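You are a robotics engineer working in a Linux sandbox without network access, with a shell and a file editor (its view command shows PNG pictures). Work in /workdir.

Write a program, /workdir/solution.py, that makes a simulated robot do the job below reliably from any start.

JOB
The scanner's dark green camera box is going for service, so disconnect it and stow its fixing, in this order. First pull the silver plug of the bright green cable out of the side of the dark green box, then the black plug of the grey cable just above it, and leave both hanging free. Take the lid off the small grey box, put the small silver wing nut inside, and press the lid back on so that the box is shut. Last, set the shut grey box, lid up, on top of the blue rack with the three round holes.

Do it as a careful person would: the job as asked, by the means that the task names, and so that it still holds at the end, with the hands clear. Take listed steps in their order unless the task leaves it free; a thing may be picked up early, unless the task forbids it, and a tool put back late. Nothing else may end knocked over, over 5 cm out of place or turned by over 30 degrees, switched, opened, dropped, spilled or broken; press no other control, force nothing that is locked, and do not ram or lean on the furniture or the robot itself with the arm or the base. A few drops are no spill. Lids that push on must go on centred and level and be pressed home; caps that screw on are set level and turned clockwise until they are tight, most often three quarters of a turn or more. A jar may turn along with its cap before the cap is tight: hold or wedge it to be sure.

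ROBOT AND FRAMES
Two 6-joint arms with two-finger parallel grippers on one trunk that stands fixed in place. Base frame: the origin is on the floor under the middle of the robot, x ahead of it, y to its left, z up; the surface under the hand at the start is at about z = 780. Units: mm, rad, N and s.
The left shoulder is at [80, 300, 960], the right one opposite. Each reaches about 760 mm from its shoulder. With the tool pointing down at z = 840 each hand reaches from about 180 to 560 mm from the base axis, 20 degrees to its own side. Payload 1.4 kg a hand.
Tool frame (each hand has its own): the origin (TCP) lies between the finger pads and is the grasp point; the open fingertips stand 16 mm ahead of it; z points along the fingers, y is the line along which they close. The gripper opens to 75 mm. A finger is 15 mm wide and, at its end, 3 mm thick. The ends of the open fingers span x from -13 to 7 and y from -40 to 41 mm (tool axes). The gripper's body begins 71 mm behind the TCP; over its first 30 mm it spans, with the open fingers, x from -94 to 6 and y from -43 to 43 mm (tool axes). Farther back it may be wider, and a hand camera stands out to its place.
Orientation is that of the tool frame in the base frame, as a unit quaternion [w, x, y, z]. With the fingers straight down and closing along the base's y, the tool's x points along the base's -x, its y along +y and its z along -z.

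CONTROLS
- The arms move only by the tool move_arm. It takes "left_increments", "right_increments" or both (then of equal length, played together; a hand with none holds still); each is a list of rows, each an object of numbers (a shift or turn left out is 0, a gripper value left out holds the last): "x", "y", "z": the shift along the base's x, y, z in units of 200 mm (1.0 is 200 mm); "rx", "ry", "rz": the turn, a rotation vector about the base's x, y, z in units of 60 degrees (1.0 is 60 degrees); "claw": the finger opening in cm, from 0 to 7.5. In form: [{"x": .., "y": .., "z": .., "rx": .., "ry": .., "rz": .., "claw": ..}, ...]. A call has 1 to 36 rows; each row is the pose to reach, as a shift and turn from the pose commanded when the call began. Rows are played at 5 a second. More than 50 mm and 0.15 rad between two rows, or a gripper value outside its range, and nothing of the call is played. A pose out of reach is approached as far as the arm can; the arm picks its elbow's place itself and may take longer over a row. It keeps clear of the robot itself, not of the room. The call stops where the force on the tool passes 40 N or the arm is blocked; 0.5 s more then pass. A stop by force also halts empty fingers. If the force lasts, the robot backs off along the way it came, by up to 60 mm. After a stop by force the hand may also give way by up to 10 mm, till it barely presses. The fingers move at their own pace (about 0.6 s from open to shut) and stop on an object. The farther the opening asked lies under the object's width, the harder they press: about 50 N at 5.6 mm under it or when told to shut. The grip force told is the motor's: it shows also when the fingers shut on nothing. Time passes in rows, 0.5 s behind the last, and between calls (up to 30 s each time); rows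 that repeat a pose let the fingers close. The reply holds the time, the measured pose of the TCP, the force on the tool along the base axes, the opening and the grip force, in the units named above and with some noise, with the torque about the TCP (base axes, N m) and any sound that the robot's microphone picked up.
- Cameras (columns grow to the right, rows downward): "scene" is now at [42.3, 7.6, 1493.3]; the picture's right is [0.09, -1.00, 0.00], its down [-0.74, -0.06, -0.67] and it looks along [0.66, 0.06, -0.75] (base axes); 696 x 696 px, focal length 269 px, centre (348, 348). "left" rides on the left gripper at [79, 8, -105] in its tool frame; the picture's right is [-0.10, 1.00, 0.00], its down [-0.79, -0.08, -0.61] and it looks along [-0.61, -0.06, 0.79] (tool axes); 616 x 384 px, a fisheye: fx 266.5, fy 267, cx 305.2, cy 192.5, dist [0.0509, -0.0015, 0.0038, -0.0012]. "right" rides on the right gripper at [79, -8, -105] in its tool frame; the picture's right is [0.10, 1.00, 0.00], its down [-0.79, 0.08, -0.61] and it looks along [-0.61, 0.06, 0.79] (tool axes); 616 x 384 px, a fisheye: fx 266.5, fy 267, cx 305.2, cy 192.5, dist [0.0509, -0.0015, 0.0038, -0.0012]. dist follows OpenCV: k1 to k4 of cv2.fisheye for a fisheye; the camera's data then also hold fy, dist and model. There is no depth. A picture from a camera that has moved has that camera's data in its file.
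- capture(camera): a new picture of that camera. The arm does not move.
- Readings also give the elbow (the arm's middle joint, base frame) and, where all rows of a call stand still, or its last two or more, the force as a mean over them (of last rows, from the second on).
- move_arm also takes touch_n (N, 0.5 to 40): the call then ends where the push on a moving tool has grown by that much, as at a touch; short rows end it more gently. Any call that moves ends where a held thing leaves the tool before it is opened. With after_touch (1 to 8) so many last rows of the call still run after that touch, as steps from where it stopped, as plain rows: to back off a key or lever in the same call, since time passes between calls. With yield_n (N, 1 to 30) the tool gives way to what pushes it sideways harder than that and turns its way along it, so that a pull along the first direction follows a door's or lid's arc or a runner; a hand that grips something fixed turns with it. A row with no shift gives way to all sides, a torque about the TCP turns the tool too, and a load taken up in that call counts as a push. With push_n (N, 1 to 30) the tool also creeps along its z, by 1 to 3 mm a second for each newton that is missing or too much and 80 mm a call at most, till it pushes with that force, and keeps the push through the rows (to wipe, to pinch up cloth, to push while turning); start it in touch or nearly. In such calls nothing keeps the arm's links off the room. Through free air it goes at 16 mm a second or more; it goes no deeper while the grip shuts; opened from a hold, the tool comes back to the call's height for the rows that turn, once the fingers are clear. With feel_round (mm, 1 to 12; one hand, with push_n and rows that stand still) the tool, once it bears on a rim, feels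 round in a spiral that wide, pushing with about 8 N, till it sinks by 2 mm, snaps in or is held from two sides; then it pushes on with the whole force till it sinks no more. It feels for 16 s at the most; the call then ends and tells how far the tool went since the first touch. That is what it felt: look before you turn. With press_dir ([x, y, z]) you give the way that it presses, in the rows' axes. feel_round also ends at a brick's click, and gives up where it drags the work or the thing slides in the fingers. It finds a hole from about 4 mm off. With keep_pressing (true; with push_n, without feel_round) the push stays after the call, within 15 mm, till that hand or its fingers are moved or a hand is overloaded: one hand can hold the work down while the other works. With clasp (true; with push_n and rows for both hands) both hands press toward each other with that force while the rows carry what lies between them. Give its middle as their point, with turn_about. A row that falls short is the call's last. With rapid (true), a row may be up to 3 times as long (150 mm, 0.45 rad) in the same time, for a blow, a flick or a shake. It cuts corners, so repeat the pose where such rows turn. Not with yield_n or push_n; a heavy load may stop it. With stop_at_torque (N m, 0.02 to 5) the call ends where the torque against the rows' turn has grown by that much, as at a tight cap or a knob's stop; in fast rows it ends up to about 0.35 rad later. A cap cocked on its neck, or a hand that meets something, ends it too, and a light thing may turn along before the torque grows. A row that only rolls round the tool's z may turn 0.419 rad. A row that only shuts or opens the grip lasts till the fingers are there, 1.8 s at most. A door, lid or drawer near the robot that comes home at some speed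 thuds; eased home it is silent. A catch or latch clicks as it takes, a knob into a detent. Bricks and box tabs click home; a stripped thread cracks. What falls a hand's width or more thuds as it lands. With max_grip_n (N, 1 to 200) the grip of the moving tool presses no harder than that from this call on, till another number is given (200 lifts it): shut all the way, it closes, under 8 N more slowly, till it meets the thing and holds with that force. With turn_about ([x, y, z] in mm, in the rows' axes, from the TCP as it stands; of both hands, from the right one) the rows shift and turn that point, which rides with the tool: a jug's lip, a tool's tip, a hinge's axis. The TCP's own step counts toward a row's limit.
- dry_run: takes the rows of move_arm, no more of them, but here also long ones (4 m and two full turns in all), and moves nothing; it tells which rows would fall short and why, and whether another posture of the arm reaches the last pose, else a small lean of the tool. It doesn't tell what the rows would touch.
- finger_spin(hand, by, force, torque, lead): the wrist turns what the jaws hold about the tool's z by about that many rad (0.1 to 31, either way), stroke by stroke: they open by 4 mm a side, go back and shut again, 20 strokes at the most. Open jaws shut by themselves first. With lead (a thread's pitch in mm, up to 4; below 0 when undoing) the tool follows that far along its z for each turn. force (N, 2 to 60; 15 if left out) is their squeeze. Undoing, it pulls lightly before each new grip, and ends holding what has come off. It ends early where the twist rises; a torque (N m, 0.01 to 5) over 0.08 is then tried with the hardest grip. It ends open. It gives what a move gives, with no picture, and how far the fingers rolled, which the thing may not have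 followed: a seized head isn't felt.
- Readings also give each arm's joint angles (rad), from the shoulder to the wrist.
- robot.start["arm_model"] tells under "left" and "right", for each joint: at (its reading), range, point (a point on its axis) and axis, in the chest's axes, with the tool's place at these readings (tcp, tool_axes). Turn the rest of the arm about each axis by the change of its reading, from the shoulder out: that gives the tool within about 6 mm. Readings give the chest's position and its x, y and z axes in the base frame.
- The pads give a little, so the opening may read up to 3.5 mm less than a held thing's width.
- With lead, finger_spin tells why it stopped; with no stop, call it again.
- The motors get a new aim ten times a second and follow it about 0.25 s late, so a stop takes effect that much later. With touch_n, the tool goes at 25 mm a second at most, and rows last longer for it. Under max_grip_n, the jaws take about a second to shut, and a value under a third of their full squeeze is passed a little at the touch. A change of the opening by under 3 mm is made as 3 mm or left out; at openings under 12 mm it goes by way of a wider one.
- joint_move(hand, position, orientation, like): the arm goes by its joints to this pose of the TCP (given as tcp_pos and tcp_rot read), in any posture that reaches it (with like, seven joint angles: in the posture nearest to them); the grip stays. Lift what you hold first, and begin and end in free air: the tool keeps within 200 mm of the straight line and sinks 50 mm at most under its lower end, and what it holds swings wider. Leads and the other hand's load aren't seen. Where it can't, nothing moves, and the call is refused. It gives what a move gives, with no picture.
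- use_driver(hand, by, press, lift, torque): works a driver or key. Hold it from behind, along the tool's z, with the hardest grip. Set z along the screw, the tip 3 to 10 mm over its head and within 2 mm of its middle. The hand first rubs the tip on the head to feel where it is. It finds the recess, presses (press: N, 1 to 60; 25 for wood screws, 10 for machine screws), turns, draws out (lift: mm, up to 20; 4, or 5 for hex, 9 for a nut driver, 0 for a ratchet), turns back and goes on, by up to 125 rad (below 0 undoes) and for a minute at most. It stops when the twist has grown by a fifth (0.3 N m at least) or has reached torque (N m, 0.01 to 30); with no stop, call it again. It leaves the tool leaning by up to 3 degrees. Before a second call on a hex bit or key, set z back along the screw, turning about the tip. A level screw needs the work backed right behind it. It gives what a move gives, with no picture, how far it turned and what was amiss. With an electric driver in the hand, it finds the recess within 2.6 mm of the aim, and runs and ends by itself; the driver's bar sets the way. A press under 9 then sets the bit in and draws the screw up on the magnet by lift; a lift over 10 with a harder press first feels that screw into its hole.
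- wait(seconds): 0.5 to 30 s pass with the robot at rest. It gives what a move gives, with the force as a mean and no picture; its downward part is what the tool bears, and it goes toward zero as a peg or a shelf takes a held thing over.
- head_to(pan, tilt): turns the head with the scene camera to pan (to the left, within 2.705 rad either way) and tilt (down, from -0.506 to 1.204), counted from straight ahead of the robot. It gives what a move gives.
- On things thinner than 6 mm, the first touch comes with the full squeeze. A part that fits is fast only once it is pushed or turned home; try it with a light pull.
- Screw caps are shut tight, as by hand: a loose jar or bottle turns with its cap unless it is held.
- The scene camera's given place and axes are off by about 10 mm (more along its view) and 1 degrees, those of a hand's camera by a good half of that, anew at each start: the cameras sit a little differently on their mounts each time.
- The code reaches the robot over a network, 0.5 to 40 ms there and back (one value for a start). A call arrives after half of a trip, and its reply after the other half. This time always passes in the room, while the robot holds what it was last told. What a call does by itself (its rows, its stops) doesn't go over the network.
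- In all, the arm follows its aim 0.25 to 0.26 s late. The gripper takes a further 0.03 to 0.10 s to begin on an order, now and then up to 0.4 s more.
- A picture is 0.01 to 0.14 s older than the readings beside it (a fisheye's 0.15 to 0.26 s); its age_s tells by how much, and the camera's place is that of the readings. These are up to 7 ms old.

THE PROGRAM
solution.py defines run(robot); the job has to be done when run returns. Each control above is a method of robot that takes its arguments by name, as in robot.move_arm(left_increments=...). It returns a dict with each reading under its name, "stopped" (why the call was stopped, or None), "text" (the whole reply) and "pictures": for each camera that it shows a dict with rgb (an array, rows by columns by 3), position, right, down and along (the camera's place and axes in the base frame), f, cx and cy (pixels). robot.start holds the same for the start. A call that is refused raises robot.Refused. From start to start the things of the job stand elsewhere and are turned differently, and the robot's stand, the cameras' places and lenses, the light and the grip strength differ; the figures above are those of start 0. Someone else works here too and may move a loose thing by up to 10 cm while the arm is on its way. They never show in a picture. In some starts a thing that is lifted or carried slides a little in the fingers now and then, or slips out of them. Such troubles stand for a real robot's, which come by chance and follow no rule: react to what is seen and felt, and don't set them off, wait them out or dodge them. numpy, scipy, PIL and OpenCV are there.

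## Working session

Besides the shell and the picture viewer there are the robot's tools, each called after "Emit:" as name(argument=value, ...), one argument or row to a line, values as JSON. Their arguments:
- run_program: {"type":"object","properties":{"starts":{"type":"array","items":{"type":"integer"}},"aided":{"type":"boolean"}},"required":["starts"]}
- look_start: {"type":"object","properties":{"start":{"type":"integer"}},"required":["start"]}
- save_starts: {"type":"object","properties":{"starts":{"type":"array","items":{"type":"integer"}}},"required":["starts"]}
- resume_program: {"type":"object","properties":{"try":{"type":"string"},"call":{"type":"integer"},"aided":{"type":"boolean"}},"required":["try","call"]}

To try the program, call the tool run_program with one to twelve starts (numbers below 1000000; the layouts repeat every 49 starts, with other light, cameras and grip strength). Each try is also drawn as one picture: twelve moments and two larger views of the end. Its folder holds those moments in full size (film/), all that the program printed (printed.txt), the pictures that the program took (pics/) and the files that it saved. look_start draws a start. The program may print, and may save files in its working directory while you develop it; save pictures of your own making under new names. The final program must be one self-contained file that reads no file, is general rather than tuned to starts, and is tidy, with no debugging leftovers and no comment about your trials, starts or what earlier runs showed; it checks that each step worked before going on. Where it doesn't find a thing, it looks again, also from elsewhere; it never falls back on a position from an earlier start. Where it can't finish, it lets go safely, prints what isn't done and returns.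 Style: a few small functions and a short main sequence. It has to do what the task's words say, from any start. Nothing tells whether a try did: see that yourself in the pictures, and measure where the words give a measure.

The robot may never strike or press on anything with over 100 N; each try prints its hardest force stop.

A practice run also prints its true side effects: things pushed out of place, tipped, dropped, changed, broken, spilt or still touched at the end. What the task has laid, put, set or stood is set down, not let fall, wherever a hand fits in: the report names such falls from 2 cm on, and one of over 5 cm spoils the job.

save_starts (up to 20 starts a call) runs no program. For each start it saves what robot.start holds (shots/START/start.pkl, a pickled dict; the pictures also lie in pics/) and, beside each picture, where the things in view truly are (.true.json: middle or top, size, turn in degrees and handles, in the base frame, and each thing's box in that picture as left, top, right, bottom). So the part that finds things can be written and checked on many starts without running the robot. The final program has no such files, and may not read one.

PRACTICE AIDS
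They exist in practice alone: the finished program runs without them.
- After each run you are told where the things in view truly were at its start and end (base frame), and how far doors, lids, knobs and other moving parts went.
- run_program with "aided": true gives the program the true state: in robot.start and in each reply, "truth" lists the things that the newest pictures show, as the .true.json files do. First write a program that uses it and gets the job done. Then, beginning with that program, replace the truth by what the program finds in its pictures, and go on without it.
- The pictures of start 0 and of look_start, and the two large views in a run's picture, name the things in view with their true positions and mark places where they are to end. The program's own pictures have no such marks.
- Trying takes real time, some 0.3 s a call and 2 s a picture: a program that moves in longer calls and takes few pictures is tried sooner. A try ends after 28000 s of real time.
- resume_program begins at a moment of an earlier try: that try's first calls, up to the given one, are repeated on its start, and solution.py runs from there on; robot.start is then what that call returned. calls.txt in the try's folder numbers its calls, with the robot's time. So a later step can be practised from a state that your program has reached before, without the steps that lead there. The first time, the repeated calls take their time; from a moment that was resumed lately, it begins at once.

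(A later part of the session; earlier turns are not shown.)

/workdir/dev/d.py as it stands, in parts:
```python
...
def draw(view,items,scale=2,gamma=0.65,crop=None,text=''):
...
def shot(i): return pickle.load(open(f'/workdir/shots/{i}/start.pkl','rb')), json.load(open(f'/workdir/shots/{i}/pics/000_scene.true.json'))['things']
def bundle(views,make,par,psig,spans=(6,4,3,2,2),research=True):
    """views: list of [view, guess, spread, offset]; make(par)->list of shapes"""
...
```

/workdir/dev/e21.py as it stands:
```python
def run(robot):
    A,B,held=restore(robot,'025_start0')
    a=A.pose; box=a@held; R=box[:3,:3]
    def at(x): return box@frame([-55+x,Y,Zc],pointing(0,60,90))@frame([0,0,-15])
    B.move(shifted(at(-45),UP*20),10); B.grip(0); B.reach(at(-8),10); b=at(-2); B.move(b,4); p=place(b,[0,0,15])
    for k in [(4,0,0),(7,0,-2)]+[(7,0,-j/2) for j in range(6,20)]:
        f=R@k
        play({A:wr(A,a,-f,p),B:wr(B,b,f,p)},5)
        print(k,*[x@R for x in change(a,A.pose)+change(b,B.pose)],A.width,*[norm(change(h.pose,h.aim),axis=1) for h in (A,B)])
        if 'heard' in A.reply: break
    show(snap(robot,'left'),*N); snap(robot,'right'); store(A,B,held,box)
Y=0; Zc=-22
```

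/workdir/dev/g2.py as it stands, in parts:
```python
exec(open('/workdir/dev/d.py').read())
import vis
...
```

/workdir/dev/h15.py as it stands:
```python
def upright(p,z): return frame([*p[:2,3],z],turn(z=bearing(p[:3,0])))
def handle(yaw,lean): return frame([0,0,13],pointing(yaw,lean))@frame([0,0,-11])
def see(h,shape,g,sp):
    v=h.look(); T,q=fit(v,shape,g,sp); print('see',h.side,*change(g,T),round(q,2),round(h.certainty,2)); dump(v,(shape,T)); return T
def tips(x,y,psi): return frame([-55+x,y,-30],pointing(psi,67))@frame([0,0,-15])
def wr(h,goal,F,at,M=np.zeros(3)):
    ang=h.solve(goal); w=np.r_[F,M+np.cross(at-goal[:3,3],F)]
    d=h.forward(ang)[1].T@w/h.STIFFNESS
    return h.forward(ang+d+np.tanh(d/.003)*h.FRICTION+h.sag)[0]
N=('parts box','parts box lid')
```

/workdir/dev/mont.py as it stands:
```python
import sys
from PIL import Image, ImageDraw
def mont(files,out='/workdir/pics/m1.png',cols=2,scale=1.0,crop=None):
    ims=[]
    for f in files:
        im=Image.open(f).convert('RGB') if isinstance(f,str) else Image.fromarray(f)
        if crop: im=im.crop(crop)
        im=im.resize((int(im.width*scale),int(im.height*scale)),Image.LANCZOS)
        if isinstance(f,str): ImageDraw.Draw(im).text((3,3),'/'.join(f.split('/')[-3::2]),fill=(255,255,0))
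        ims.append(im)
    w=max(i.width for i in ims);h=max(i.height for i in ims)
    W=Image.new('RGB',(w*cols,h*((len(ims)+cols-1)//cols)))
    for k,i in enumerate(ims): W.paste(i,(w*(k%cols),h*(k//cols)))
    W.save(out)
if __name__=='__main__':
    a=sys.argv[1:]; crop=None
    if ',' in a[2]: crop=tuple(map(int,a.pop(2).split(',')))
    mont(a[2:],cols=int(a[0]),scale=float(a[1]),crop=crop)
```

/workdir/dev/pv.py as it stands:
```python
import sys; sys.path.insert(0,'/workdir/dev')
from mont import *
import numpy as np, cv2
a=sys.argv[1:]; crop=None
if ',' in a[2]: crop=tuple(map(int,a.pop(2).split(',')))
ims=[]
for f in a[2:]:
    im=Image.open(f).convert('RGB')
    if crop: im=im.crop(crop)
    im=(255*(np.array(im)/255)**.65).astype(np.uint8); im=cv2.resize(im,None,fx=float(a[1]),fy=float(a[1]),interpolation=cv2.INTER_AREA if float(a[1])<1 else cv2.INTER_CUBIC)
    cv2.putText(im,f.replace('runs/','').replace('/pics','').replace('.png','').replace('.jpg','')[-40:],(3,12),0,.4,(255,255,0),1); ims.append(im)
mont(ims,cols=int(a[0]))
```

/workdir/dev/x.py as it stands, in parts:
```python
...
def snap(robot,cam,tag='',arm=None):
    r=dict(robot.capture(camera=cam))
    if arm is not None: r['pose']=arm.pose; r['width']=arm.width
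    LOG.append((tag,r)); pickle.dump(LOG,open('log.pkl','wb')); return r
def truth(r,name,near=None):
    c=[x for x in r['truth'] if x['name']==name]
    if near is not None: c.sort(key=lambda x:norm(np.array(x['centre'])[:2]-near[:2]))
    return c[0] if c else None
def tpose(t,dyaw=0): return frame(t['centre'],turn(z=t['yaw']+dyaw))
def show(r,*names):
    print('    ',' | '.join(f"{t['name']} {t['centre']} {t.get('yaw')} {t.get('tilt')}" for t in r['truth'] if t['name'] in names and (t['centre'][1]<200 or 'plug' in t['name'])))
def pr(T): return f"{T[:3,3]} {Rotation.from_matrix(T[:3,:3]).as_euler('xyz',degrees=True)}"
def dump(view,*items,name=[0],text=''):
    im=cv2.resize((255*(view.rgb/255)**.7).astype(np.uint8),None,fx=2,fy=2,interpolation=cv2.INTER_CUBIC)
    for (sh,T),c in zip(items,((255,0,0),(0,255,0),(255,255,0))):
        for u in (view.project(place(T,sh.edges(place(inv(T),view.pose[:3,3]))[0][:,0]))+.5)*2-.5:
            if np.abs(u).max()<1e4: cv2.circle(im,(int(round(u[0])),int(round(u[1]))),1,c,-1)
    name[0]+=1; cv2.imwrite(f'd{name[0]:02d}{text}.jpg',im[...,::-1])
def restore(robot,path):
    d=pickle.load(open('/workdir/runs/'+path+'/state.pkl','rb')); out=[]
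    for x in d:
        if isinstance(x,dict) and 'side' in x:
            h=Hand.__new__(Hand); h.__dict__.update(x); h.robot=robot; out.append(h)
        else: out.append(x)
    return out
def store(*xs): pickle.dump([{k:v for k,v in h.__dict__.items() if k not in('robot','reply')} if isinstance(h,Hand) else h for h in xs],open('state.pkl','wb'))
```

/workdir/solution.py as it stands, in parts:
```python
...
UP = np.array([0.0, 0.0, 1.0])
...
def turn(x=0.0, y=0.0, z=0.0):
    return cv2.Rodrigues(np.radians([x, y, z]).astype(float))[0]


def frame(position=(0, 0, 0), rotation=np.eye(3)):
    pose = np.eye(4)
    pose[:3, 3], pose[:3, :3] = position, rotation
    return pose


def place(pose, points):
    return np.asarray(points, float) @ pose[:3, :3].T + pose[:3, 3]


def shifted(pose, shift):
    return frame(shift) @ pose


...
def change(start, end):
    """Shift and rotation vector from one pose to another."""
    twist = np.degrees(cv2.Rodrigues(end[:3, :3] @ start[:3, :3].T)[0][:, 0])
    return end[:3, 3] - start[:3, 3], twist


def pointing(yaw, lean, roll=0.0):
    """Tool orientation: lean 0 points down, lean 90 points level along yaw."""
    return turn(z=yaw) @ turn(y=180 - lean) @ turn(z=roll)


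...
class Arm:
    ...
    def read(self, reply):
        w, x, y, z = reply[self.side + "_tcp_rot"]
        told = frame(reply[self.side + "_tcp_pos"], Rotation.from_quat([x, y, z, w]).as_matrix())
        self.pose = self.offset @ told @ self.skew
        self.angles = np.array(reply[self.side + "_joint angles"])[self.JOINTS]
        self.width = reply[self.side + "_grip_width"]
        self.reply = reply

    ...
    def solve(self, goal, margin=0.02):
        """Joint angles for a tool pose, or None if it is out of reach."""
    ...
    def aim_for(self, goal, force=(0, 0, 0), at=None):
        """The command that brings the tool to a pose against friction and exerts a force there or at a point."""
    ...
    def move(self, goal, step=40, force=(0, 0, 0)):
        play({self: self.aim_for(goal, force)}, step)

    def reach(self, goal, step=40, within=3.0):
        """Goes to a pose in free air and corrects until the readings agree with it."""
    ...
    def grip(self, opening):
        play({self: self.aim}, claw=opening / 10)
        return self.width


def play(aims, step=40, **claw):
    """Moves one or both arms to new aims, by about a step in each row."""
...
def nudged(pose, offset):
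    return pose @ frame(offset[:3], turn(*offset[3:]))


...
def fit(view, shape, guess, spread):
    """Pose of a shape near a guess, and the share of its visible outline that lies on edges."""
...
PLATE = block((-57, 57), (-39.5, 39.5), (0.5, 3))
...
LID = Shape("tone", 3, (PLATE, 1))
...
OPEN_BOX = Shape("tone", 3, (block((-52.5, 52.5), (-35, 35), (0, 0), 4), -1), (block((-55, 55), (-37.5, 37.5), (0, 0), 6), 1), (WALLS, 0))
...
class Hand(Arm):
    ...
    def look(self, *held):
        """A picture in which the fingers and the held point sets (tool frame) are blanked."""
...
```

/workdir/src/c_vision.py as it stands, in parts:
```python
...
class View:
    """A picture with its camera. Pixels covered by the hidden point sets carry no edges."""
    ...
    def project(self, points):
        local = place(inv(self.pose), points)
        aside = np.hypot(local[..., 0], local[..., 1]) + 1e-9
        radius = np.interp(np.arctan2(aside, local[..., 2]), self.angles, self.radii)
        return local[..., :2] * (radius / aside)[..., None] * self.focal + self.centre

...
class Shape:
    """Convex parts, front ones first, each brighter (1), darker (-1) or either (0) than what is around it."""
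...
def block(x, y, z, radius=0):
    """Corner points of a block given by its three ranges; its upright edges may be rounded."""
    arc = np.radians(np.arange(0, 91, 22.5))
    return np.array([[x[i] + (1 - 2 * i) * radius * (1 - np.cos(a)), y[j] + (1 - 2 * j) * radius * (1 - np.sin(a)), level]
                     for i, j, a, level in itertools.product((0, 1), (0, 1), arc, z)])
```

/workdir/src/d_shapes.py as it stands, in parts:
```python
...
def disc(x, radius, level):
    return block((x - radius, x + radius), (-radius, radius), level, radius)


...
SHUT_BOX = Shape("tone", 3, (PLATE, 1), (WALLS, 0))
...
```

Emit:
resume_program(
  try="025_start0",
  call=24,
  aided=true,
)

```text
start 0: the program ran to its end; ended at 50 s after 23 calls; force stops 0; side effects: grey box/cap is still touched; grey box is still touched; picture: runs/030_start0/film.png
truly, at the start (base frame, mm): data plug middle [650.0, 276.0, 1226.0], turned -120.0 degrees; trigger plug middle [659.0, 281.0, 1268.0], turned -120.0 degrees; parts box middle [460.0, -152.0, 802.0], turned -90.0 degrees; wing nut middle [542.0, -19.0, 790.0], turned 50.0 degrees; blue component rack middle [733.0, -178.0, 830.0], turned 160.0 degrees; parts box lid middle [460.0, 298.0, 835.0], turned -90.0 degrees; parts box middle [460.0, 298.0, 802.0], turned -90.0 degrees; parts box lid middle [460.0, -152.0, 835.0], turned -90.0 degrees; black scanner lead middle [762.0, 497.0, 937.0]; black link cable middle [707.0, 439.0, 1161.0]; green data cable middle [654.0, 341.0, 1241.0]; camera box data socket middle [679.0, 259.0, 1226.0], slid to -0.0 (shut 0.0, open 0.0)
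truly, at the end (base frame, mm): data plug middle [650.0, 276.0, 1226.0], turned -120.0 degrees; trigger plug middle [659.0, 281.0, 1268.0], turned -120.0 degrees; parts box middle [402.0, 44.0, 839.0], turned -40.0 degrees; wing nut middle [542.0, -19.0, 790.0], turned 50.0 degrees; blue component rack middle [733.0, -178.0, 830.0], turned 160.0 degrees; parts box lid middle [406.0, 40.0, 872.0], turned -40.0 degrees; parts box middle [460.0, 298.0, 802.0], turned -90.0 degrees; parts box lid middle [460.0, 298.0, 835.0], turned -90.0 degrees
truly, parts that move: camera box data socket slides from 0 (shut) to 0 (open) mm: -0 at the start, -0 to -0 on the way, -0 at the end
(4, 0, 0) [-4.1  0.2 -0.4] [0.2 0.6 0.4] [ 1.9 -2.4 -0.2] [-0.2  0.  -0.5] 49.1 [25.8  5.3] [33.4  6.1]
(7, 0, -2) [-5.5  1.   1. ] [0.3 0.9 0.3] [ 1.9 -2.8 -0.4] [-0.2  0.1 -0.6] 49.1 [47.2  9.2] [34.7  6.4]
(7, 0, -3.0) [-5.2  1.1  1.4] [0.3 0.9 0.3] [ 1.9 -2.7 -0.3] [-0.1  0.2 -0.7] 49.1 [49.8  9.6] [21.4  4.1]
(7, 0, -3.5) [-4.1  1.6  3. ] [0.5 0.8 0.3] [ 2.6 -2.7  0.9] [-0.  -0.3 -0.6] 49.1 [51.5 10. ] [15.1  2.7]
(7, 0, -4.0) [-4.2  2.1  3.1] [0.6 0.7 0.2] [ 2.4 -2.1  0.7] [ 0.1 -0.4 -0.4] 49.1 [52.6 10.3] [11.9  2.2]
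(7, 0, -4.5) [-5.   2.   3.4] [0.5 0.8 0.1] [ 1.8 -1.8 -0.8] [ 0.1  0.  -0.4] 49.1 [53.1 10.5] [9.9 2. ]
(7, 0, -5.0) [-6.4  2.3  3.7] [0.6 1.4 0.1] [-0.8 -1.3 -5.5] [-0.1  1.  -0.4] 49.1 [53.2 10.1] [9.4 1.9]
(7, 0, -5.5) [-7.7  3.2  5.6] [0.8 1.6 0.4] [-2.1 -1.7 -7.2] [-0.1  1.5 -0.2] 49.1 [52.5 10. ] [8.7 2.1]
(7, 0, -6.0) [-8.6  3.6  6.7] [0.9 1.9 0.4] [ -4.3  -1.9 -10.2] [-0.3  2.2 -0.2] 49.1 [52.6  9.9] [8.6 2.1]
(7, 0, -6.5) [-10.9   3.5   6.8] [0.8 2.3 0.5] [ -7.3  -2.5 -15.6] [-0.6  3.3 -0.1] 49.1 [52.2  9.8] [8. 2.]
(7, 0, -7.0) [-28.4   6.9  11.7] [1.8 6.1 1.6] [-14.8  -3.8 -27.6] [-1.2  6.3 -0.6] 49.1 [36.9  6.1] [13.3  2.4]
(7, 0, -7.5) [-37.5  10.4  24.5] [3.2 7.9 2.5] [-15.8  -4.8 -29.1] [-1.4  6.7 -0.7] 49.1 [23.1  4. ] [10.6  2. ]
(7, 0, -8.0) [-39.6  10.8  28.8] [3.7 8.5 2.3] [-15.7  -4.7 -29.4] [-1.5  6.8 -0.7] 49.1 [20.5  3.7] [7.1 1.4]
(7, 0, -8.5) [-39.9  11.   30. ] [4.  8.7 2.5] [-15.9  -4.7 -29.5] [-1.5  6.8 -0.7] 49.1 [21.3  3.6] [5.  1.1]
(7, 0, -9.0) [-39.9  11.2  30.3] [4.  8.7 2.5] [-16.   -4.3 -29.6] [-1.5  6.8 -0.7] 49.1 [22.9  3.9] [6.6 1.5]
(7, 0, -9.5) [-41.1  11.9  32.7] [4.5 8.9 2.5] [-16.6  -3.6 -30.1] [-1.4  6.7 -0.7] 49.1 [22.3  3.8] [10.4  2.5]
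     parts box [402.0, 44.0, 839.0] -40.0 10 | parts box lid [406.0, 40.0, 872.0] -40.0 10
```

View /workdir/pics/m1.png

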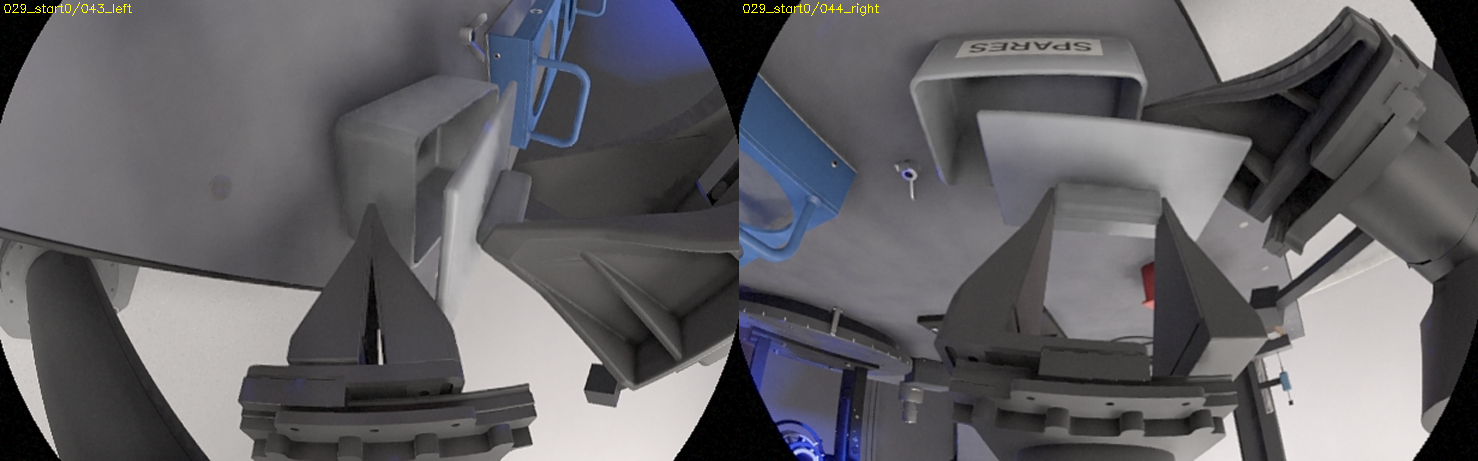

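```bash
cd /workdir; cat > /tmp/a.py <<'E'
exec(open('/workdir/dev/d.py').read()); exec(open('/workdir/dev/h15.py').read())
np.set_printoptions(precision=3)
A,B,held=restore(None,'025_start0'); a=A.pose; box=a@held; R=box[:3,:3]
for h,lean,Y,Z,f,res in ((B,45,0,-34,(12,0,0),'ok'),(B,45,0,-34,(14,0,0),'blocked'),(A,45,0,-34,(12,0,0),'ok'),(A,45,0,-34,(14,0,0),'?'),(A,45,24,-30,(10,4,0),'ok'),(A,45,24,-30,(12,4.8,0),'blocked'),(B,45,24,-30,(12,4.8,0),'ok?'),(A,55,0,-22,(11,0,-5),'ok')):
    b=box@frame([-57,Y,Z],pointing(0,lean,90))@frame([0,0,-15]); p=place(b,[0,0,15]); g=b if h is B else a
    aim=wr(h,g,R@f*(1 if h is B else -1),p); print(h.side,f,res,norm(change(g,aim),axis=1),h.solve(aim)-h.solve(g))
E
python3 /tmp/a.py; sed -i 's/for k in \[(4,0,0).*/for k in [(4,0,-1),(11,0,-3)]+[(11,0,-j\/4) for j in range(16,34)]:/; s/pointing(0,60,90)/pointing(0,55,90)/' dev/e21.py; cat src/*.py dev/x.py dev/h15.py dev/e21.py > solution.py
```

```text
left (12, 0, 0) ok [107.675  19.856] [ 0.008 -0.034 -0.076 -0.23  -0.03  -0.043]
left (14, 0, 0) blocked [123.619  22.916] [ 0.009 -0.038 -0.086 -0.268 -0.034 -0.05 ]
right (12, 0, 0) ok [85.193 17.604] [ 0.074  0.008  0.019  0.059 -0.268  0.076]
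right (14, 0, 0) ? [98.512 20.444] [ 0.086  0.009  0.021  0.069 -0.312  0.088]
right (10, 4, 0) ok [87.    18.713] [ 0.065  0.016  0.035  0.165 -0.224  0.02 ]
right (12, 4.8, 0) blocked [102.768  22.224] [ 0.077  0.018  0.04   0.198 -0.267  0.023]
left (12, 4.8, 0) ok? [109.509  20.338] [-0.019 -0.034 -0.076 -0.234  0.058 -0.042]
right (11, 0, -5) ok [85.072 16.642] [ 0.068 -0.04  -0.013  0.037 -0.268  0.076]
```

Emit:
resume_program(
  try="025_start0",
  call=24,
  aided=true,
)

```text
start 0: the program ran to its end; ended at 43 s after 14 calls; force stops 0; side effects: grey box/cap is still touched; picture: runs/031_start0/film.png
truly, at the start (base frame, mm): data plug middle [650.0, 276.0, 1226.0], turned -120.0 degrees; trigger plug middle [659.0, 281.0, 1268.0], turned -120.0 degrees; parts box middle [460.0, -152.0, 802.0], turned -90.0 degrees; wing nut middle [542.0, -19.0, 790.0], turned 50.0 degrees; blue component rack middle [733.0, -178.0, 830.0], turned 160.0 degrees; parts box lid middle [460.0, 298.0, 835.0], turned -90.0 degrees; parts box middle [460.0, 298.0, 802.0], turned -90.0 degrees; parts box lid middle [460.0, -152.0, 835.0], turned -90.0 degrees; black scanner lead middle [762.0, 497.0, 937.0]; black link cable middle [707.0, 439.0, 1161.0]; green data cable middle [654.0, 341.0, 1241.0]; camera box data socket middle [679.0, 259.0, 1226.0], slid to -0.0 (shut 0.0, open 0.0)
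truly, at the end (base frame, mm): data plug middle [650.0, 276.0, 1226.0], turned -120.0 degrees; trigger plug middle [659.0, 281.0, 1268.0], turned -120.0 degrees; parts box middle [429.0, -1.0, 802.0], turned -41.0 degrees; wing nut middle [542.0, -19.0, 790.0], turned 50.0 degrees; blue component rack middle [733.0, -178.0, 830.0], turned 160.0 degrees; parts box lid middle [410.0, 25.0, 855.0], turned -41.0 degrees; parts box lid middle [460.0, 298.0, 835.0], turned -90.0 degrees; parts box middle [460.0, 298.0, 802.0], turned -90.0 degrees
truly, parts that move: camera box data socket slides from 0 (shut) to 0 (open) mm: -0 at the start, -0 to -0 on the way, -0 at the end
(4, 0, -1) [-3.   0.2 -0.3] [0.1 0.6 0.1] [ 2.  -2.4  1.7] [ 0.2 -0.2 -0.5] 49.1 [28.5  5.4] [25.8  4.7]
(11, 0, -3) [-6.4  1.8  2.2] [0.4 1.2 0.3] [ 3.2 -2.4  3.7] [ 0.1 -0.7 -0.5] 49.1 [73.8 14.7] [56.4 10.5]
(11, 0, -4.0) [-5.8  2.1  2.8] [0.5 1.  0.3] [ 3.3 -2.3  3.6] [ 0.2 -0.7 -0.4] 49.1 [76.4 15.2] [45.9  8.5]
(11, 0, -4.25) [-5.7  2.1  3. ] [0.5 1.  0.3] [ 3.3 -2.2  3.5] [ 0.1 -0.6 -0.6] 49.1 [77.  15.3] [42.5  8. ]
(11, 0, -4.5) [-5.2  2.2  3.3] [0.5 1.1 0.2] [ 3.9 -2.5  3.7] [ 0.2 -0.8 -0.5] 49.1 [77.9 15.3] [38.5  7.2]
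(11, 0, -4.75) [-5.2  1.8  3.4] [0.5 1.  0.2] [ 3.7 -2.2  3.4] [ 0.1 -0.8 -0.6] 49.1 [78.4 15.5] [36.   6.7]
(11, 0, -5.0) [-4.8  2.   3.4] [0.6 1.  0.3] [ 4.5 -2.5  3.1] [ 0.3 -1.  -0.6] 49.1 [79.3 15.6] [33.1  6.1]
  note 42.9 pop [] {}
(11, 0, -5.25) [-30.5   4.5  13.7] [1.6 6.3 1.6] [ 2.5 -4.5 -2.5] [-0.6  0.5 -0.9] 49.1 [52.3 10.1] [35.3  6.9]
     parts box [429.0, -1.0, 802.0] -41.0 0 | parts box lid [410.0, 25.0, 855.0] -41.0 7
```

```bash
cd /workdir; tail -2 runs/031_start0/calls.txt; cat > dev/e22.py <<'E'
def run(robot):
    A,B,held,box=restore(robot,'031_start0'); box=upright(box,825)
    play({A:A.aim_for(shifted(box,UP*40)@inv(held)),B:B.aim_for(B.pose@frame([0,0,-60]))},10)
    B.move(B.pose@frame([0,0,-40]));B.grip(75); snap(robot,'left')
    for up,sp in ((70,(12,12,6,2,2,5)),(30,(3,3,3,1,1,1)),(12,(2,2,2,1,1,1))):
        A.reach(shifted(box,UP*up)@inv(held),15); v=A.look(place(held,PLATE)); T,q=fit(v,OPEN_BOX,box,sp); 
        v2=A.look(); L,ql=fit(v2,LID,A.pose@held,(2,2,2,2,2,2)); dump(v,(OPEN_BOX,T),(LID,L))
        print(up,pr(T),q,*change(A.pose@held,L),ql); box=T
    show(snap(robot,'right'),*N)
    store(A,B,held,box)
E
cat src/*.py dev/x.py dev/h15.py dev/e22.py > solution.py
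```

```text
37 43.0 s capture
38 43.0 s capture
```

Emit:
resume_program(
  try="031_start0",
  call=38,
  aided=true,
)

```text
start 0: the program ran to its end; ended at 59 s after 21 calls; force stops 0; side effects: grey box/cap is still touched; picture: runs/032_start0/film.png
truly, at the start (base frame, mm): data plug middle [650.0, 276.0, 1226.0], turned -120.0 degrees; trigger plug middle [659.0, 281.0, 1268.0], turned -120.0 degrees; parts box middle [460.0, -152.0, 802.0], turned -90.0 degrees; wing nut middle [542.0, -19.0, 790.0], turned 50.0 degrees; blue component rack middle [733.0, -178.0, 830.0], turned 160.0 degrees; parts box lid middle [460.0, 298.0, 835.0], turned -90.0 degrees; parts box middle [460.0, 298.0, 802.0], turned -90.0 degrees; parts box lid middle [460.0, -152.0, 835.0], turned -90.0 degrees; black scanner lead middle [762.0, 497.0, 937.0]; black link cable middle [707.0, 439.0, 1161.0]; green data cable middle [654.0, 341.0, 1241.0]; camera box data socket middle [679.0, 259.0, 1226.0], slid to -0.0 (shut 0.0, open 0.0)
truly, at the end (base frame, mm): data plug middle [650.0, 276.0, 1226.0], turned -120.0 degrees; trigger plug middle [659.0, 281.0, 1268.0], turned -120.0 degrees; parts box middle [429.0, -1.0, 802.0], turned -41.0 degrees; wing nut middle [542.0, -19.0, 790.0], turned 50.0 degrees; blue component rack middle [733.0, -178.0, 830.0], turned 160.0 degrees; parts box lid middle [430.0, -4.0, 841.0], turned -41.0 degrees; parts box lid middle [460.0, 298.0, 835.0], turned -90.0 degrees; parts box middle [460.0, 298.0, 802.0], turned -90.0 degrees
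truly, parts that move: camera box data socket slides from 0 (shut) to 0 (open) mm: -0 at the start, -0 to -0 on the way, -0 at the end
70 [430.1   5.  825.1] [  0.9   1.4 -40.3] 0.8888888888888888 [ 0.4 -0.4 -0.7] [1.3 1.1 0.3] 0.6635514018691588
30 [427.9   4.2 824.7] [  1.5   0.8 -40.4] 0.8048780487804879 [ 0.4 -0.8 -0.4] [1.2 1.2 0.4] 0.7383177570093458
12 [426.8   6.4 821.5] [  3.   -0.4 -39.5] 0.39730639730639733 [-0.5 -0.7 -0.1] [ 0.7 -0.3  0.1] 0.8207547169811321
     parts box [429.0, -1.0, 802.0] -41.0 0 | parts box lid [430.0, -4.0, 841.0] -41.0 3
```

```bash
cd /workdir; python3 dev/pv.py 2 .65 runs/032_start0/d0*.jpg runs/032_start0/pics/*left.png; ls runs/032_start0/pics; tail -1 runs/032_start0/calls.txt
```

```text
047_right.json
047_right.png
052_left.json
052_left.png
055_right.json
055_right.png
058_right.json
058_right.png
061_right.json
061_right.png
063_right.json
063_right.png
068_right.json
068_right.png
070_right.json
070_right.png
071_right.json
071_right.png
59 59.2 s capture
```

View /workdir/pics/m1.png

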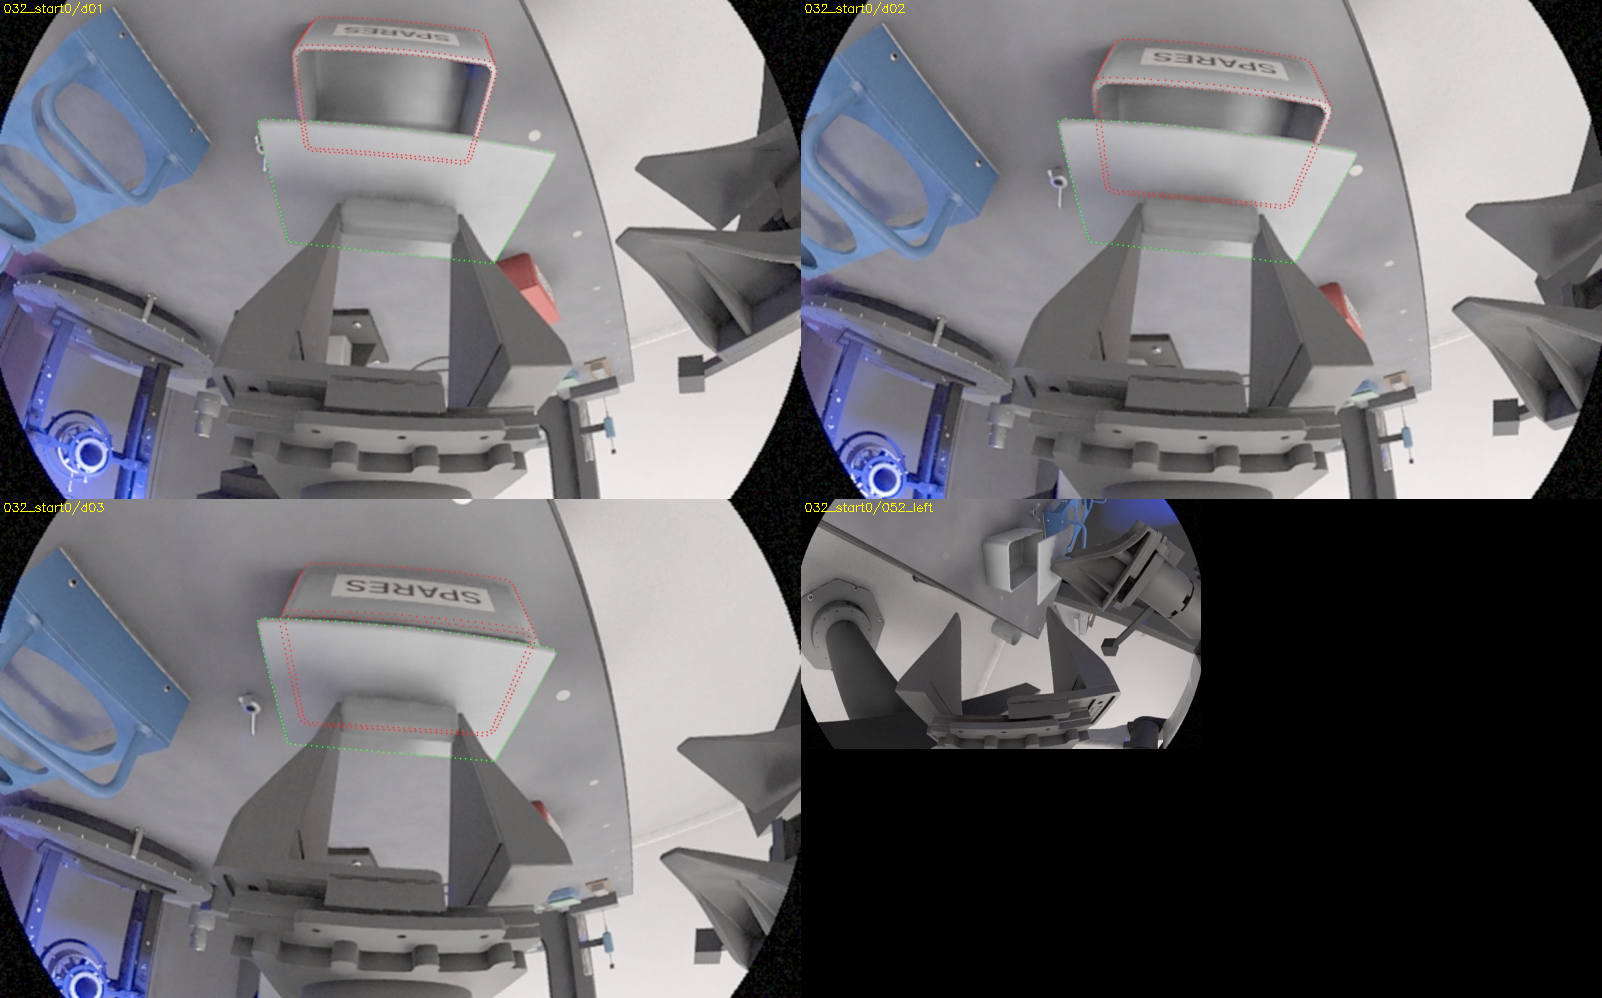

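```bash
cd /workdir; cat > dev/e23.py <<'E'
def rel(r):
    b,l=truth(r,'parts box',np.array([430,0])),truth(r,'parts box lid',np.array([430,0]))
    if b and l: return f"{turn(z=-b['yaw'])@(np.array(l['centre'])-b['centre'])} dyaw {l['yaw']-b['yaw']} tilt {l['tilt']} {b['tilt']} box {b['centre']}"
def run(robot):
    A,B,held,box=restore(robot,'032_start0'); box=frame([427.9,4.2,824.7],turn(z=-40.4))
    for off in OFFS:
        A.reach(shifted(box,UP*35)@inv(held),15); box,q=fit(A.look(place(held,PLATE)),OPEN_BOX,box,(4,4,2,1,1,2))
        goal=nudged(box,np.array(off))@inv(held); A.reach(shifted(goal,UP*14),8,2)
        for f in (2,6,10,14,18,22):
            play({A:wr(A,goal,-UP*f,box[:3,3])},6); print(off,f,*change(goal,A.pose))
            if 'heard' in A.reply: break
        done='heard' in A.reply
        print(rel(snap(robot,'right')))
        A.move(goal,8)
        if done: break
    A.move(shifted(goal,UP*20),8); print(rel(snap(robot,'right')))
OFFS=[(0,9,0,0,0,0),(8,0,0,0,0,0),(0,6,0,0,0,0),(5,0,0,0,0,0),(0,3,0,0,0,0),(0,0,0,0,0,0)]
E
cat src/*.py dev/x.py dev/h15.py dev/e23.py > solution.py
```

```text
(no output)
```

Emit:
resume_program(
  try="032_start0",
  call=59,
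  aided=true,
)

```text
start 0: the program ran to its end; ended at 145 s after 74 calls; force stops 0; side effects: grey box/cap is still touched; picture: runs/033_start0/film.png
truly, at the start (base frame, mm): data plug middle [650.0, 276.0, 1226.0], turned -120.0 degrees; trigger plug middle [659.0, 281.0, 1268.0], turned -120.0 degrees; parts box middle [460.0, -152.0, 802.0], turned -90.0 degrees; wing nut middle [542.0, -19.0, 790.0], turned 50.0 degrees; blue component rack middle [733.0, -178.0, 830.0], turned 160.0 degrees; parts box lid middle [460.0, 298.0, 835.0], turned -90.0 degrees; parts box middle [460.0, 298.0, 802.0], turned -90.0 degrees; parts box lid middle [460.0, -152.0, 835.0], turned -90.0 degrees; black scanner lead middle [762.0, 497.0, 937.0]; black link cable middle [707.0, 439.0, 1161.0]; green data cable middle [654.0, 341.0, 1241.0]; camera box data socket middle [679.0, 259.0, 1226.0], slid to -0.0 (shut 0.0, open 0.0)
truly, at the end (base frame, mm): data plug middle [650.0, 276.0, 1226.0], turned -120.0 degrees; trigger plug middle [659.0, 281.0, 1268.0], turned -120.0 degrees; parts box middle [447.0, 5.0, 814.0], turned -41.0 degrees; wing nut middle [542.0, -19.0, 790.0], turned 50.0 degrees; blue component rack middle [733.0, -178.0, 830.0], turned 160.0 degrees; parts box lid middle [448.0, 4.0, 847.0], turned -41.0 degrees; parts box lid middle [460.0, 298.0, 835.0], turned -90.0 degrees; parts box middle [460.0, 298.0, 802.0], turned -90.0 degrees
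truly, parts that move: camera box data socket slides from 0 (shut) to 0 (open) mm: -0 at the start, -0 to -0 on the way, -0 at the end
(0, 9, 0, 0, 0, 0) 2 [ 2.3 -2.   3.2] [-0.3 -0.5 -0.2]
(0, 9, 0, 0, 0, 0) 6 [ 3.1 -1.5  1.1] [-0.4 -1.2 -0.2]
(0, 9, 0, 0, 0, 0) 10 [ 2.8 -2.6 -0.2] [-0.4 -1.2 -0.3]
(0, 9, 0, 0, 0, 0) 14 [ 2.5 -2.7 -1.1] [-0.6 -1.  -0.2]
(0, 9, 0, 0, 0, 0) 18 [ 1.5 -3.6 -2.7] [-0.8 -0.8 -0.2]
(0, 9, 0, 0, 0, 0) 22 [ 0.1 -4.  -4. ] [-1.  -0.6 -0.1]
[-0.3  6.4 33. ] dyaw 0.0 tilt 0 0 box [435.0, 0.0, 802.0]
(8, 0, 0, 0, 0, 0) 2 [ 1.4 -0.8  3.5] [-0.3 -0.5 -0.3]
(8, 0, 0, 0, 0, 0) 6 [ 1.4 -1.9  1.6] [-0.9 -0.8  0.3]
(8, 0, 0, 0, 0, 0) 10 [ 1.4 -2.1  0.4] [-0.8 -1.   0.3]
(8, 0, 0, 0, 0, 0) 14 [ 0.4 -3.  -0.9] [-1.1 -0.7  0.3]
(8, 0, 0, 0, 0, 0) 18 [-0.2 -3.5 -1.7] [-1.3 -0.5  0.4]
(8, 0, 0, 0, 0, 0) 22 [-1.5 -4.4 -3.9] [-1.5 -0.3  0.3]
[ 9.8 -2.1 33. ] dyaw 0.0 tilt 0 0 box [439.0, 2.0, 802.0]
(0, 6, 0, 0, 0, 0) 2 [ 0.9 -0.8  2.5] [-0.5 -0.3  0. ]
(0, 6, 0, 0, 0, 0) 6 [ 1.4 -2.6  1. ] [-0.8 -0.6  0.1]
(0, 6, 0, 0, 0, 0) 10 [ 1.1 -2.7 -0.4] [-1.3 -0.8  0.1]
(0, 6, 0, 0, 0, 0) 14 [ 0.7 -3.2 -1.9] [-1.4 -0.6 -0. ]
(0, 6, 0, 0, 0, 0) 18 [ 0.1 -3.8 -2.8] [-1.4 -0.4  0.1]
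(0, 6, 0, 0, 0, 0) 22 [-1.6 -4.9 -5.5] [-1.8 -0.2  0.2]
[ 1.9  5.5 33. ] dyaw -1.0 tilt 0 0 box [442.0, 3.0, 802.0]
(5, 0, 0, 0, 0, 0) 2 [ 2.3 -0.8  3.2] [-0.4 -0.6 -0.1]
(5, 0, 0, 0, 0, 0) 6 [ 2.7 -1.5  1.5] [-0.7 -0.8  0.1]
(5, 0, 0, 0, 0, 0) 10 [ 2.6 -2.5  0.1] [-1.  -0.9  0.2]
(5, 0, 0, 0, 0, 0) 14 [ 2.2 -2.4 -0.9] [-1.2 -0.8  0.1]
(5, 0, 0, 0, 0, 0) 18 [ 0.8 -3.2 -2.4] [-1.3 -0.6  0.2]
(5, 0, 0, 0, 0, 0) 22 [-0.4 -4.5 -4.8] [-1.6 -0.3  0.2]
[ 8.5 -0.7 33. ] dyaw 0.0 tilt 0 0 box [447.0, 4.0, 802.0]
(0, 3, 0, 0, 0, 0) 2 [-2.8 -1.9  3.5] [-0.7  0.3 -0.1]
(0, 3, 0, 0, 0, 0) 6 [-2.8 -2.3  1.5] [-0.7  0.3 -0.1]
(0, 3, 0, 0, 0, 0) 10 [-2.7 -2.4  0.2] [-1.1  0.1 -0. ]
  note 140.9 snap [] {}
(0, 3, 0, 0, 0, 0) 14 [-3.5 -3.2 -1.8] [-1.6  0.3  0.2]
[ 0.  0. 33.] dyaw 0.0 tilt 0 0 box [448.0, 4.0, 802.0]
[ 1.4 -0.1 33. ] dyaw 0.0 tilt 1 1 box [447.0, 5.0, 814.0]
```

```bash
cd /workdir; cat > /tmp/a.py <<'E'
exec(open('/workdir/dev/d.py').read())
ims=[]
for d in sorted(glob.glob('runs/0*/log.pkl')):
    for tag,r in pickle.load(open(d,'rb')):
        if 'truth' not in r: continue
        t=truth(r,'wing nut')
        for cam,p in r.get('pictures',{}).items():
            if cam!='scene' and t:
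                v=View(p); u=v.project(t['centre']); dist=norm(v.pose[:3,3]-t['centre'])
                if dist<260 and 50<u[0]<560 and 45<u[1]<335:
                    ims.append((dist,d,draw(v,[],3,crop=(u[0]-45,u[1]-45,u[0]+45,u[1]+45),text=f"{d[5:8]} {tag} {dist:.0f} el{np.degrees(np.arcsin((v.pose[2,3]-790)/dist)):.0f}")[:268,:268]))
ims.sort(key=lambda x:x[0]); out=[];last=0
for d,_,im in ims:
    if d-last>2: out.append(im); last=d
print(len(ims),len(out)); mont(out[:18],cols=6)
E
python3 /tmp/a.py
```

```text
35 14
```

View /workdir/pics/m1.png

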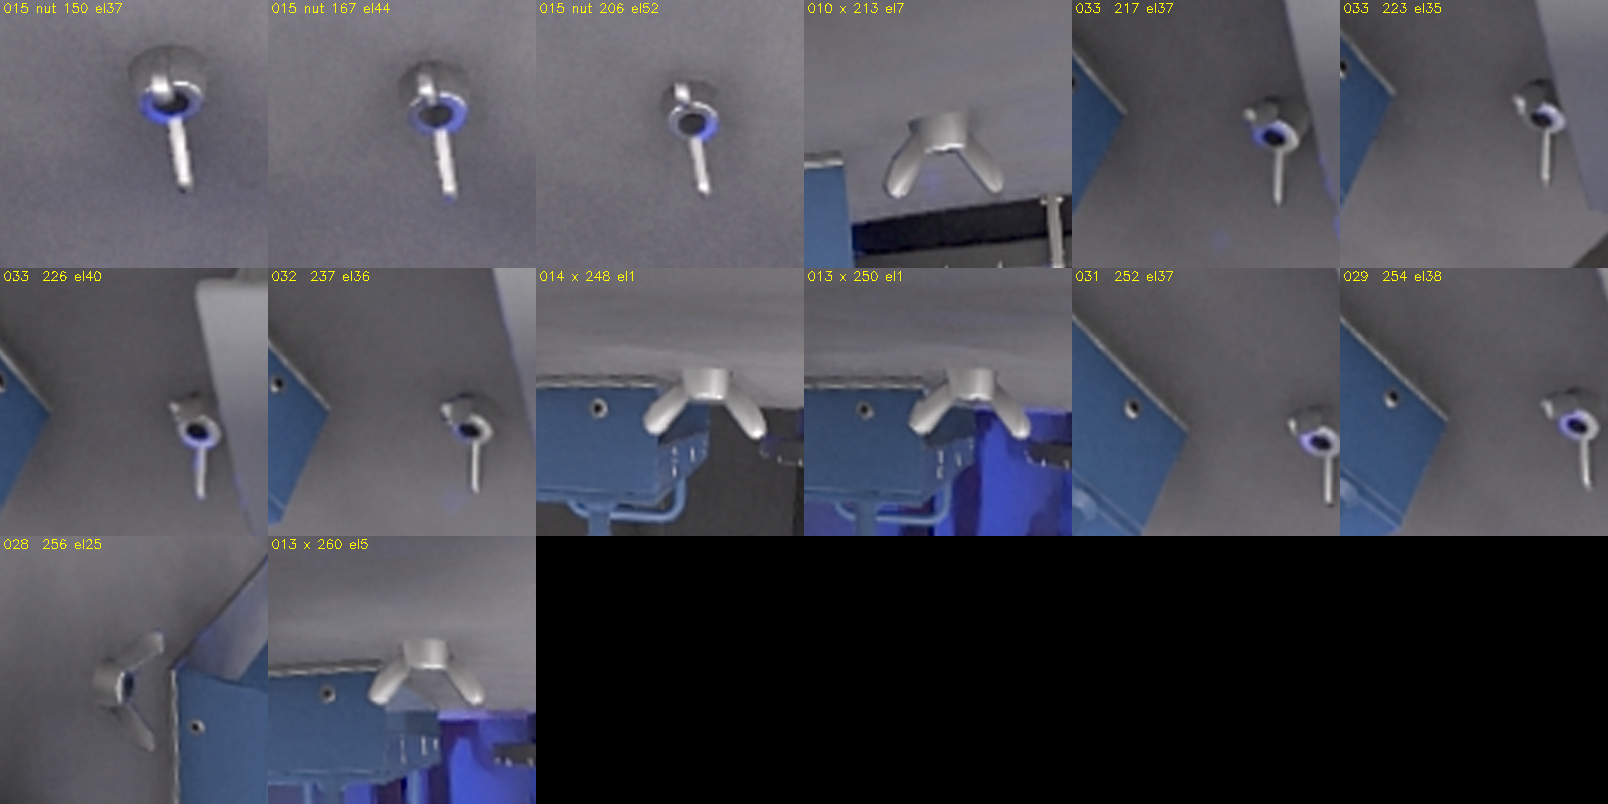

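```bash
cd /workdir; cat > /tmp/a.py <<'E'
exec(open('/workdir/dev/d.py').read())
ims=[]
RACK=Shape('tone',6,*[(disc(x,52,(0,0)),-1) for x in(-118,0,118)],(block((-190,190),(-66,66),(-50,0)),1))
for d in sorted(glob.glob('runs/015*/log.pkl')):
    for tag,r in pickle.load(open(d,'rb')):
        if tag=='rack':
            t=truth(r,'blue component rack'); v=View(list(r['pictures'].values())[0])
            ims.append(draw(v,[(RACK,tpose(t))],1.3))
print(len(ims)); mont(ims[:6],cols=2)
E
python3 /tmp/a.py
```

```text
4
```

View /workdir/pics/m1.png

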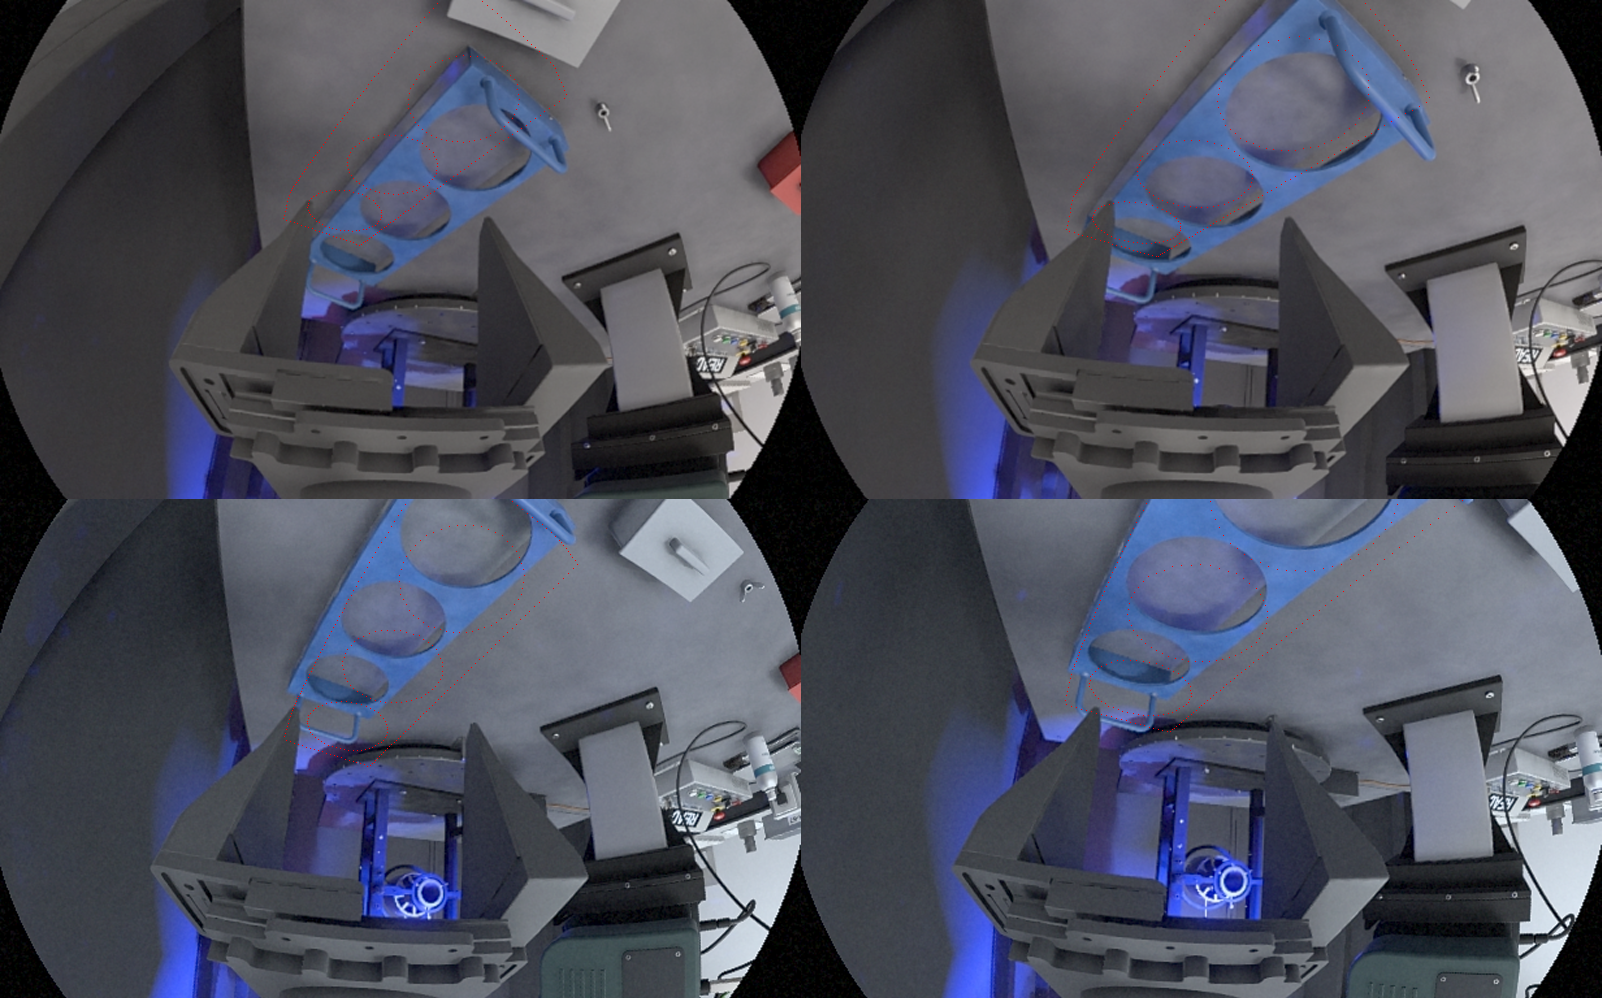

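```bash
cd /workdir; cat > /tmp/a.py <<'E'
exec(open('/workdir/dev/d.py').read())
def mk(p): return [Shape('green',6,*[(disc(x,p[0],(0,0)),-1) for x in(-p[1],0,p[1])],(block((-p[2],p[2]),(-p[3],p[3]),(-2,0)),1))]
p=[52,118,189,65]; V=[]
for d in sorted(glob.glob('runs/015*/log.pkl')):
    for tag,r in pickle.load(open(d,'rb')):
        if tag=='rack':
            t=truth(r,'blue component rack'); v=View(list(r['pictures'].values())[0])
            T,q=fit(v,mk(p)[0],tpose(t),(25,25,15,4,4,4)); print(pr(T),t['centre'],q); V.append([v,T,(5,5,5,2,2,2),None])
p=bundle(V,mk,p,[5,5,.1,2])
ims=[draw(v,[(mk(p)[0],nudged(G,o))],2)[::,::] for v,G,_,o in V]
Z=[]
for i in range(0,35):
    s,th=shot(i); v=View(s['pictures']['scene']); t=[x for x in th if 'rack' in x['name']][0]
    T,q=fit(v,mk(p)[0],tpose(t),(15,15,15,1,1,2)); b=min([x for x in th if x['name']=='parts box'],key=lambda x:x['centre'][1])
    Bx,qb=fit(v,SHUT_BOX,shifted(tpose(b),[0,0,23]),(15,15,.1,1,1,2))
    T0,_=fit(v,mk(p)[0],tpose(t),(15,15,.1,1,1,2))
    Z.append([*(T[:3,3]-t['centre']),q,*(T0[:2,3]-t['centre'][:2]),*(Bx[:2,3]-b['centre'][:2]),qb])
Z=np.array(Z); print(np.median(Z,0),Z.std(0),Z[:,3].round(2))
mont([cv2.resize(i,None,fx=.65,fy=.65,interpolation=cv2.INTER_AREA) for i in ims[1:3]],cols=2)
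E
python3 /tmp/a.py
```

```text
[ 758.7 -152.4  869.6] [ -4.2   4.1 161.1] [733.0, -178.0, 830.0] 0.6867469879518072
[ 740.9 -165.   840.8] [ -4.1   1.7 161.1] [733.0, -178.0, 830.0] 0.5736196319018405
[ 635.1 -193.4  793.1] [ -1.8   6.4 -14.9] [667.0, -184.0, 830.0] 0.7614035087719299
[ 661.5 -187.4  803.9] [ -1.3   4.1 -15.1] [667.0, -184.0, 830.0] 0.7330677290836654
6 [ 52.1 118.2 189.   64. ] 1.0
4 [ 52.3 118.4 189.   64.1] 0.71
3 [ 52.3 118.3 189.   63.9] 0.52
2 [ 52.4 118.3 189.   63.9] 0.36
2 [ 52.5 118.5 189.   63.9] 0.34
[-17.7   2.5  12.1   0.8  -5.6  -0.4   2.1  -1.2   0.9] [11.7  9.5  9.7  0.1 14.3 10.5 12.1  8.5  0.1] [0.8 0.9 0.7 0.7 0.9 0.8 0.9 0.7 0.7 0.7 0.7 0.8 0.7 0.2 0.9 0.9 0.7 0.6 0.8 0.8 0.7 0.7 0.9 0.9 0.8 0.9 0.8 0.8 0.8 0.6 0.8 0.9 0.8 0.9 0.7]
```

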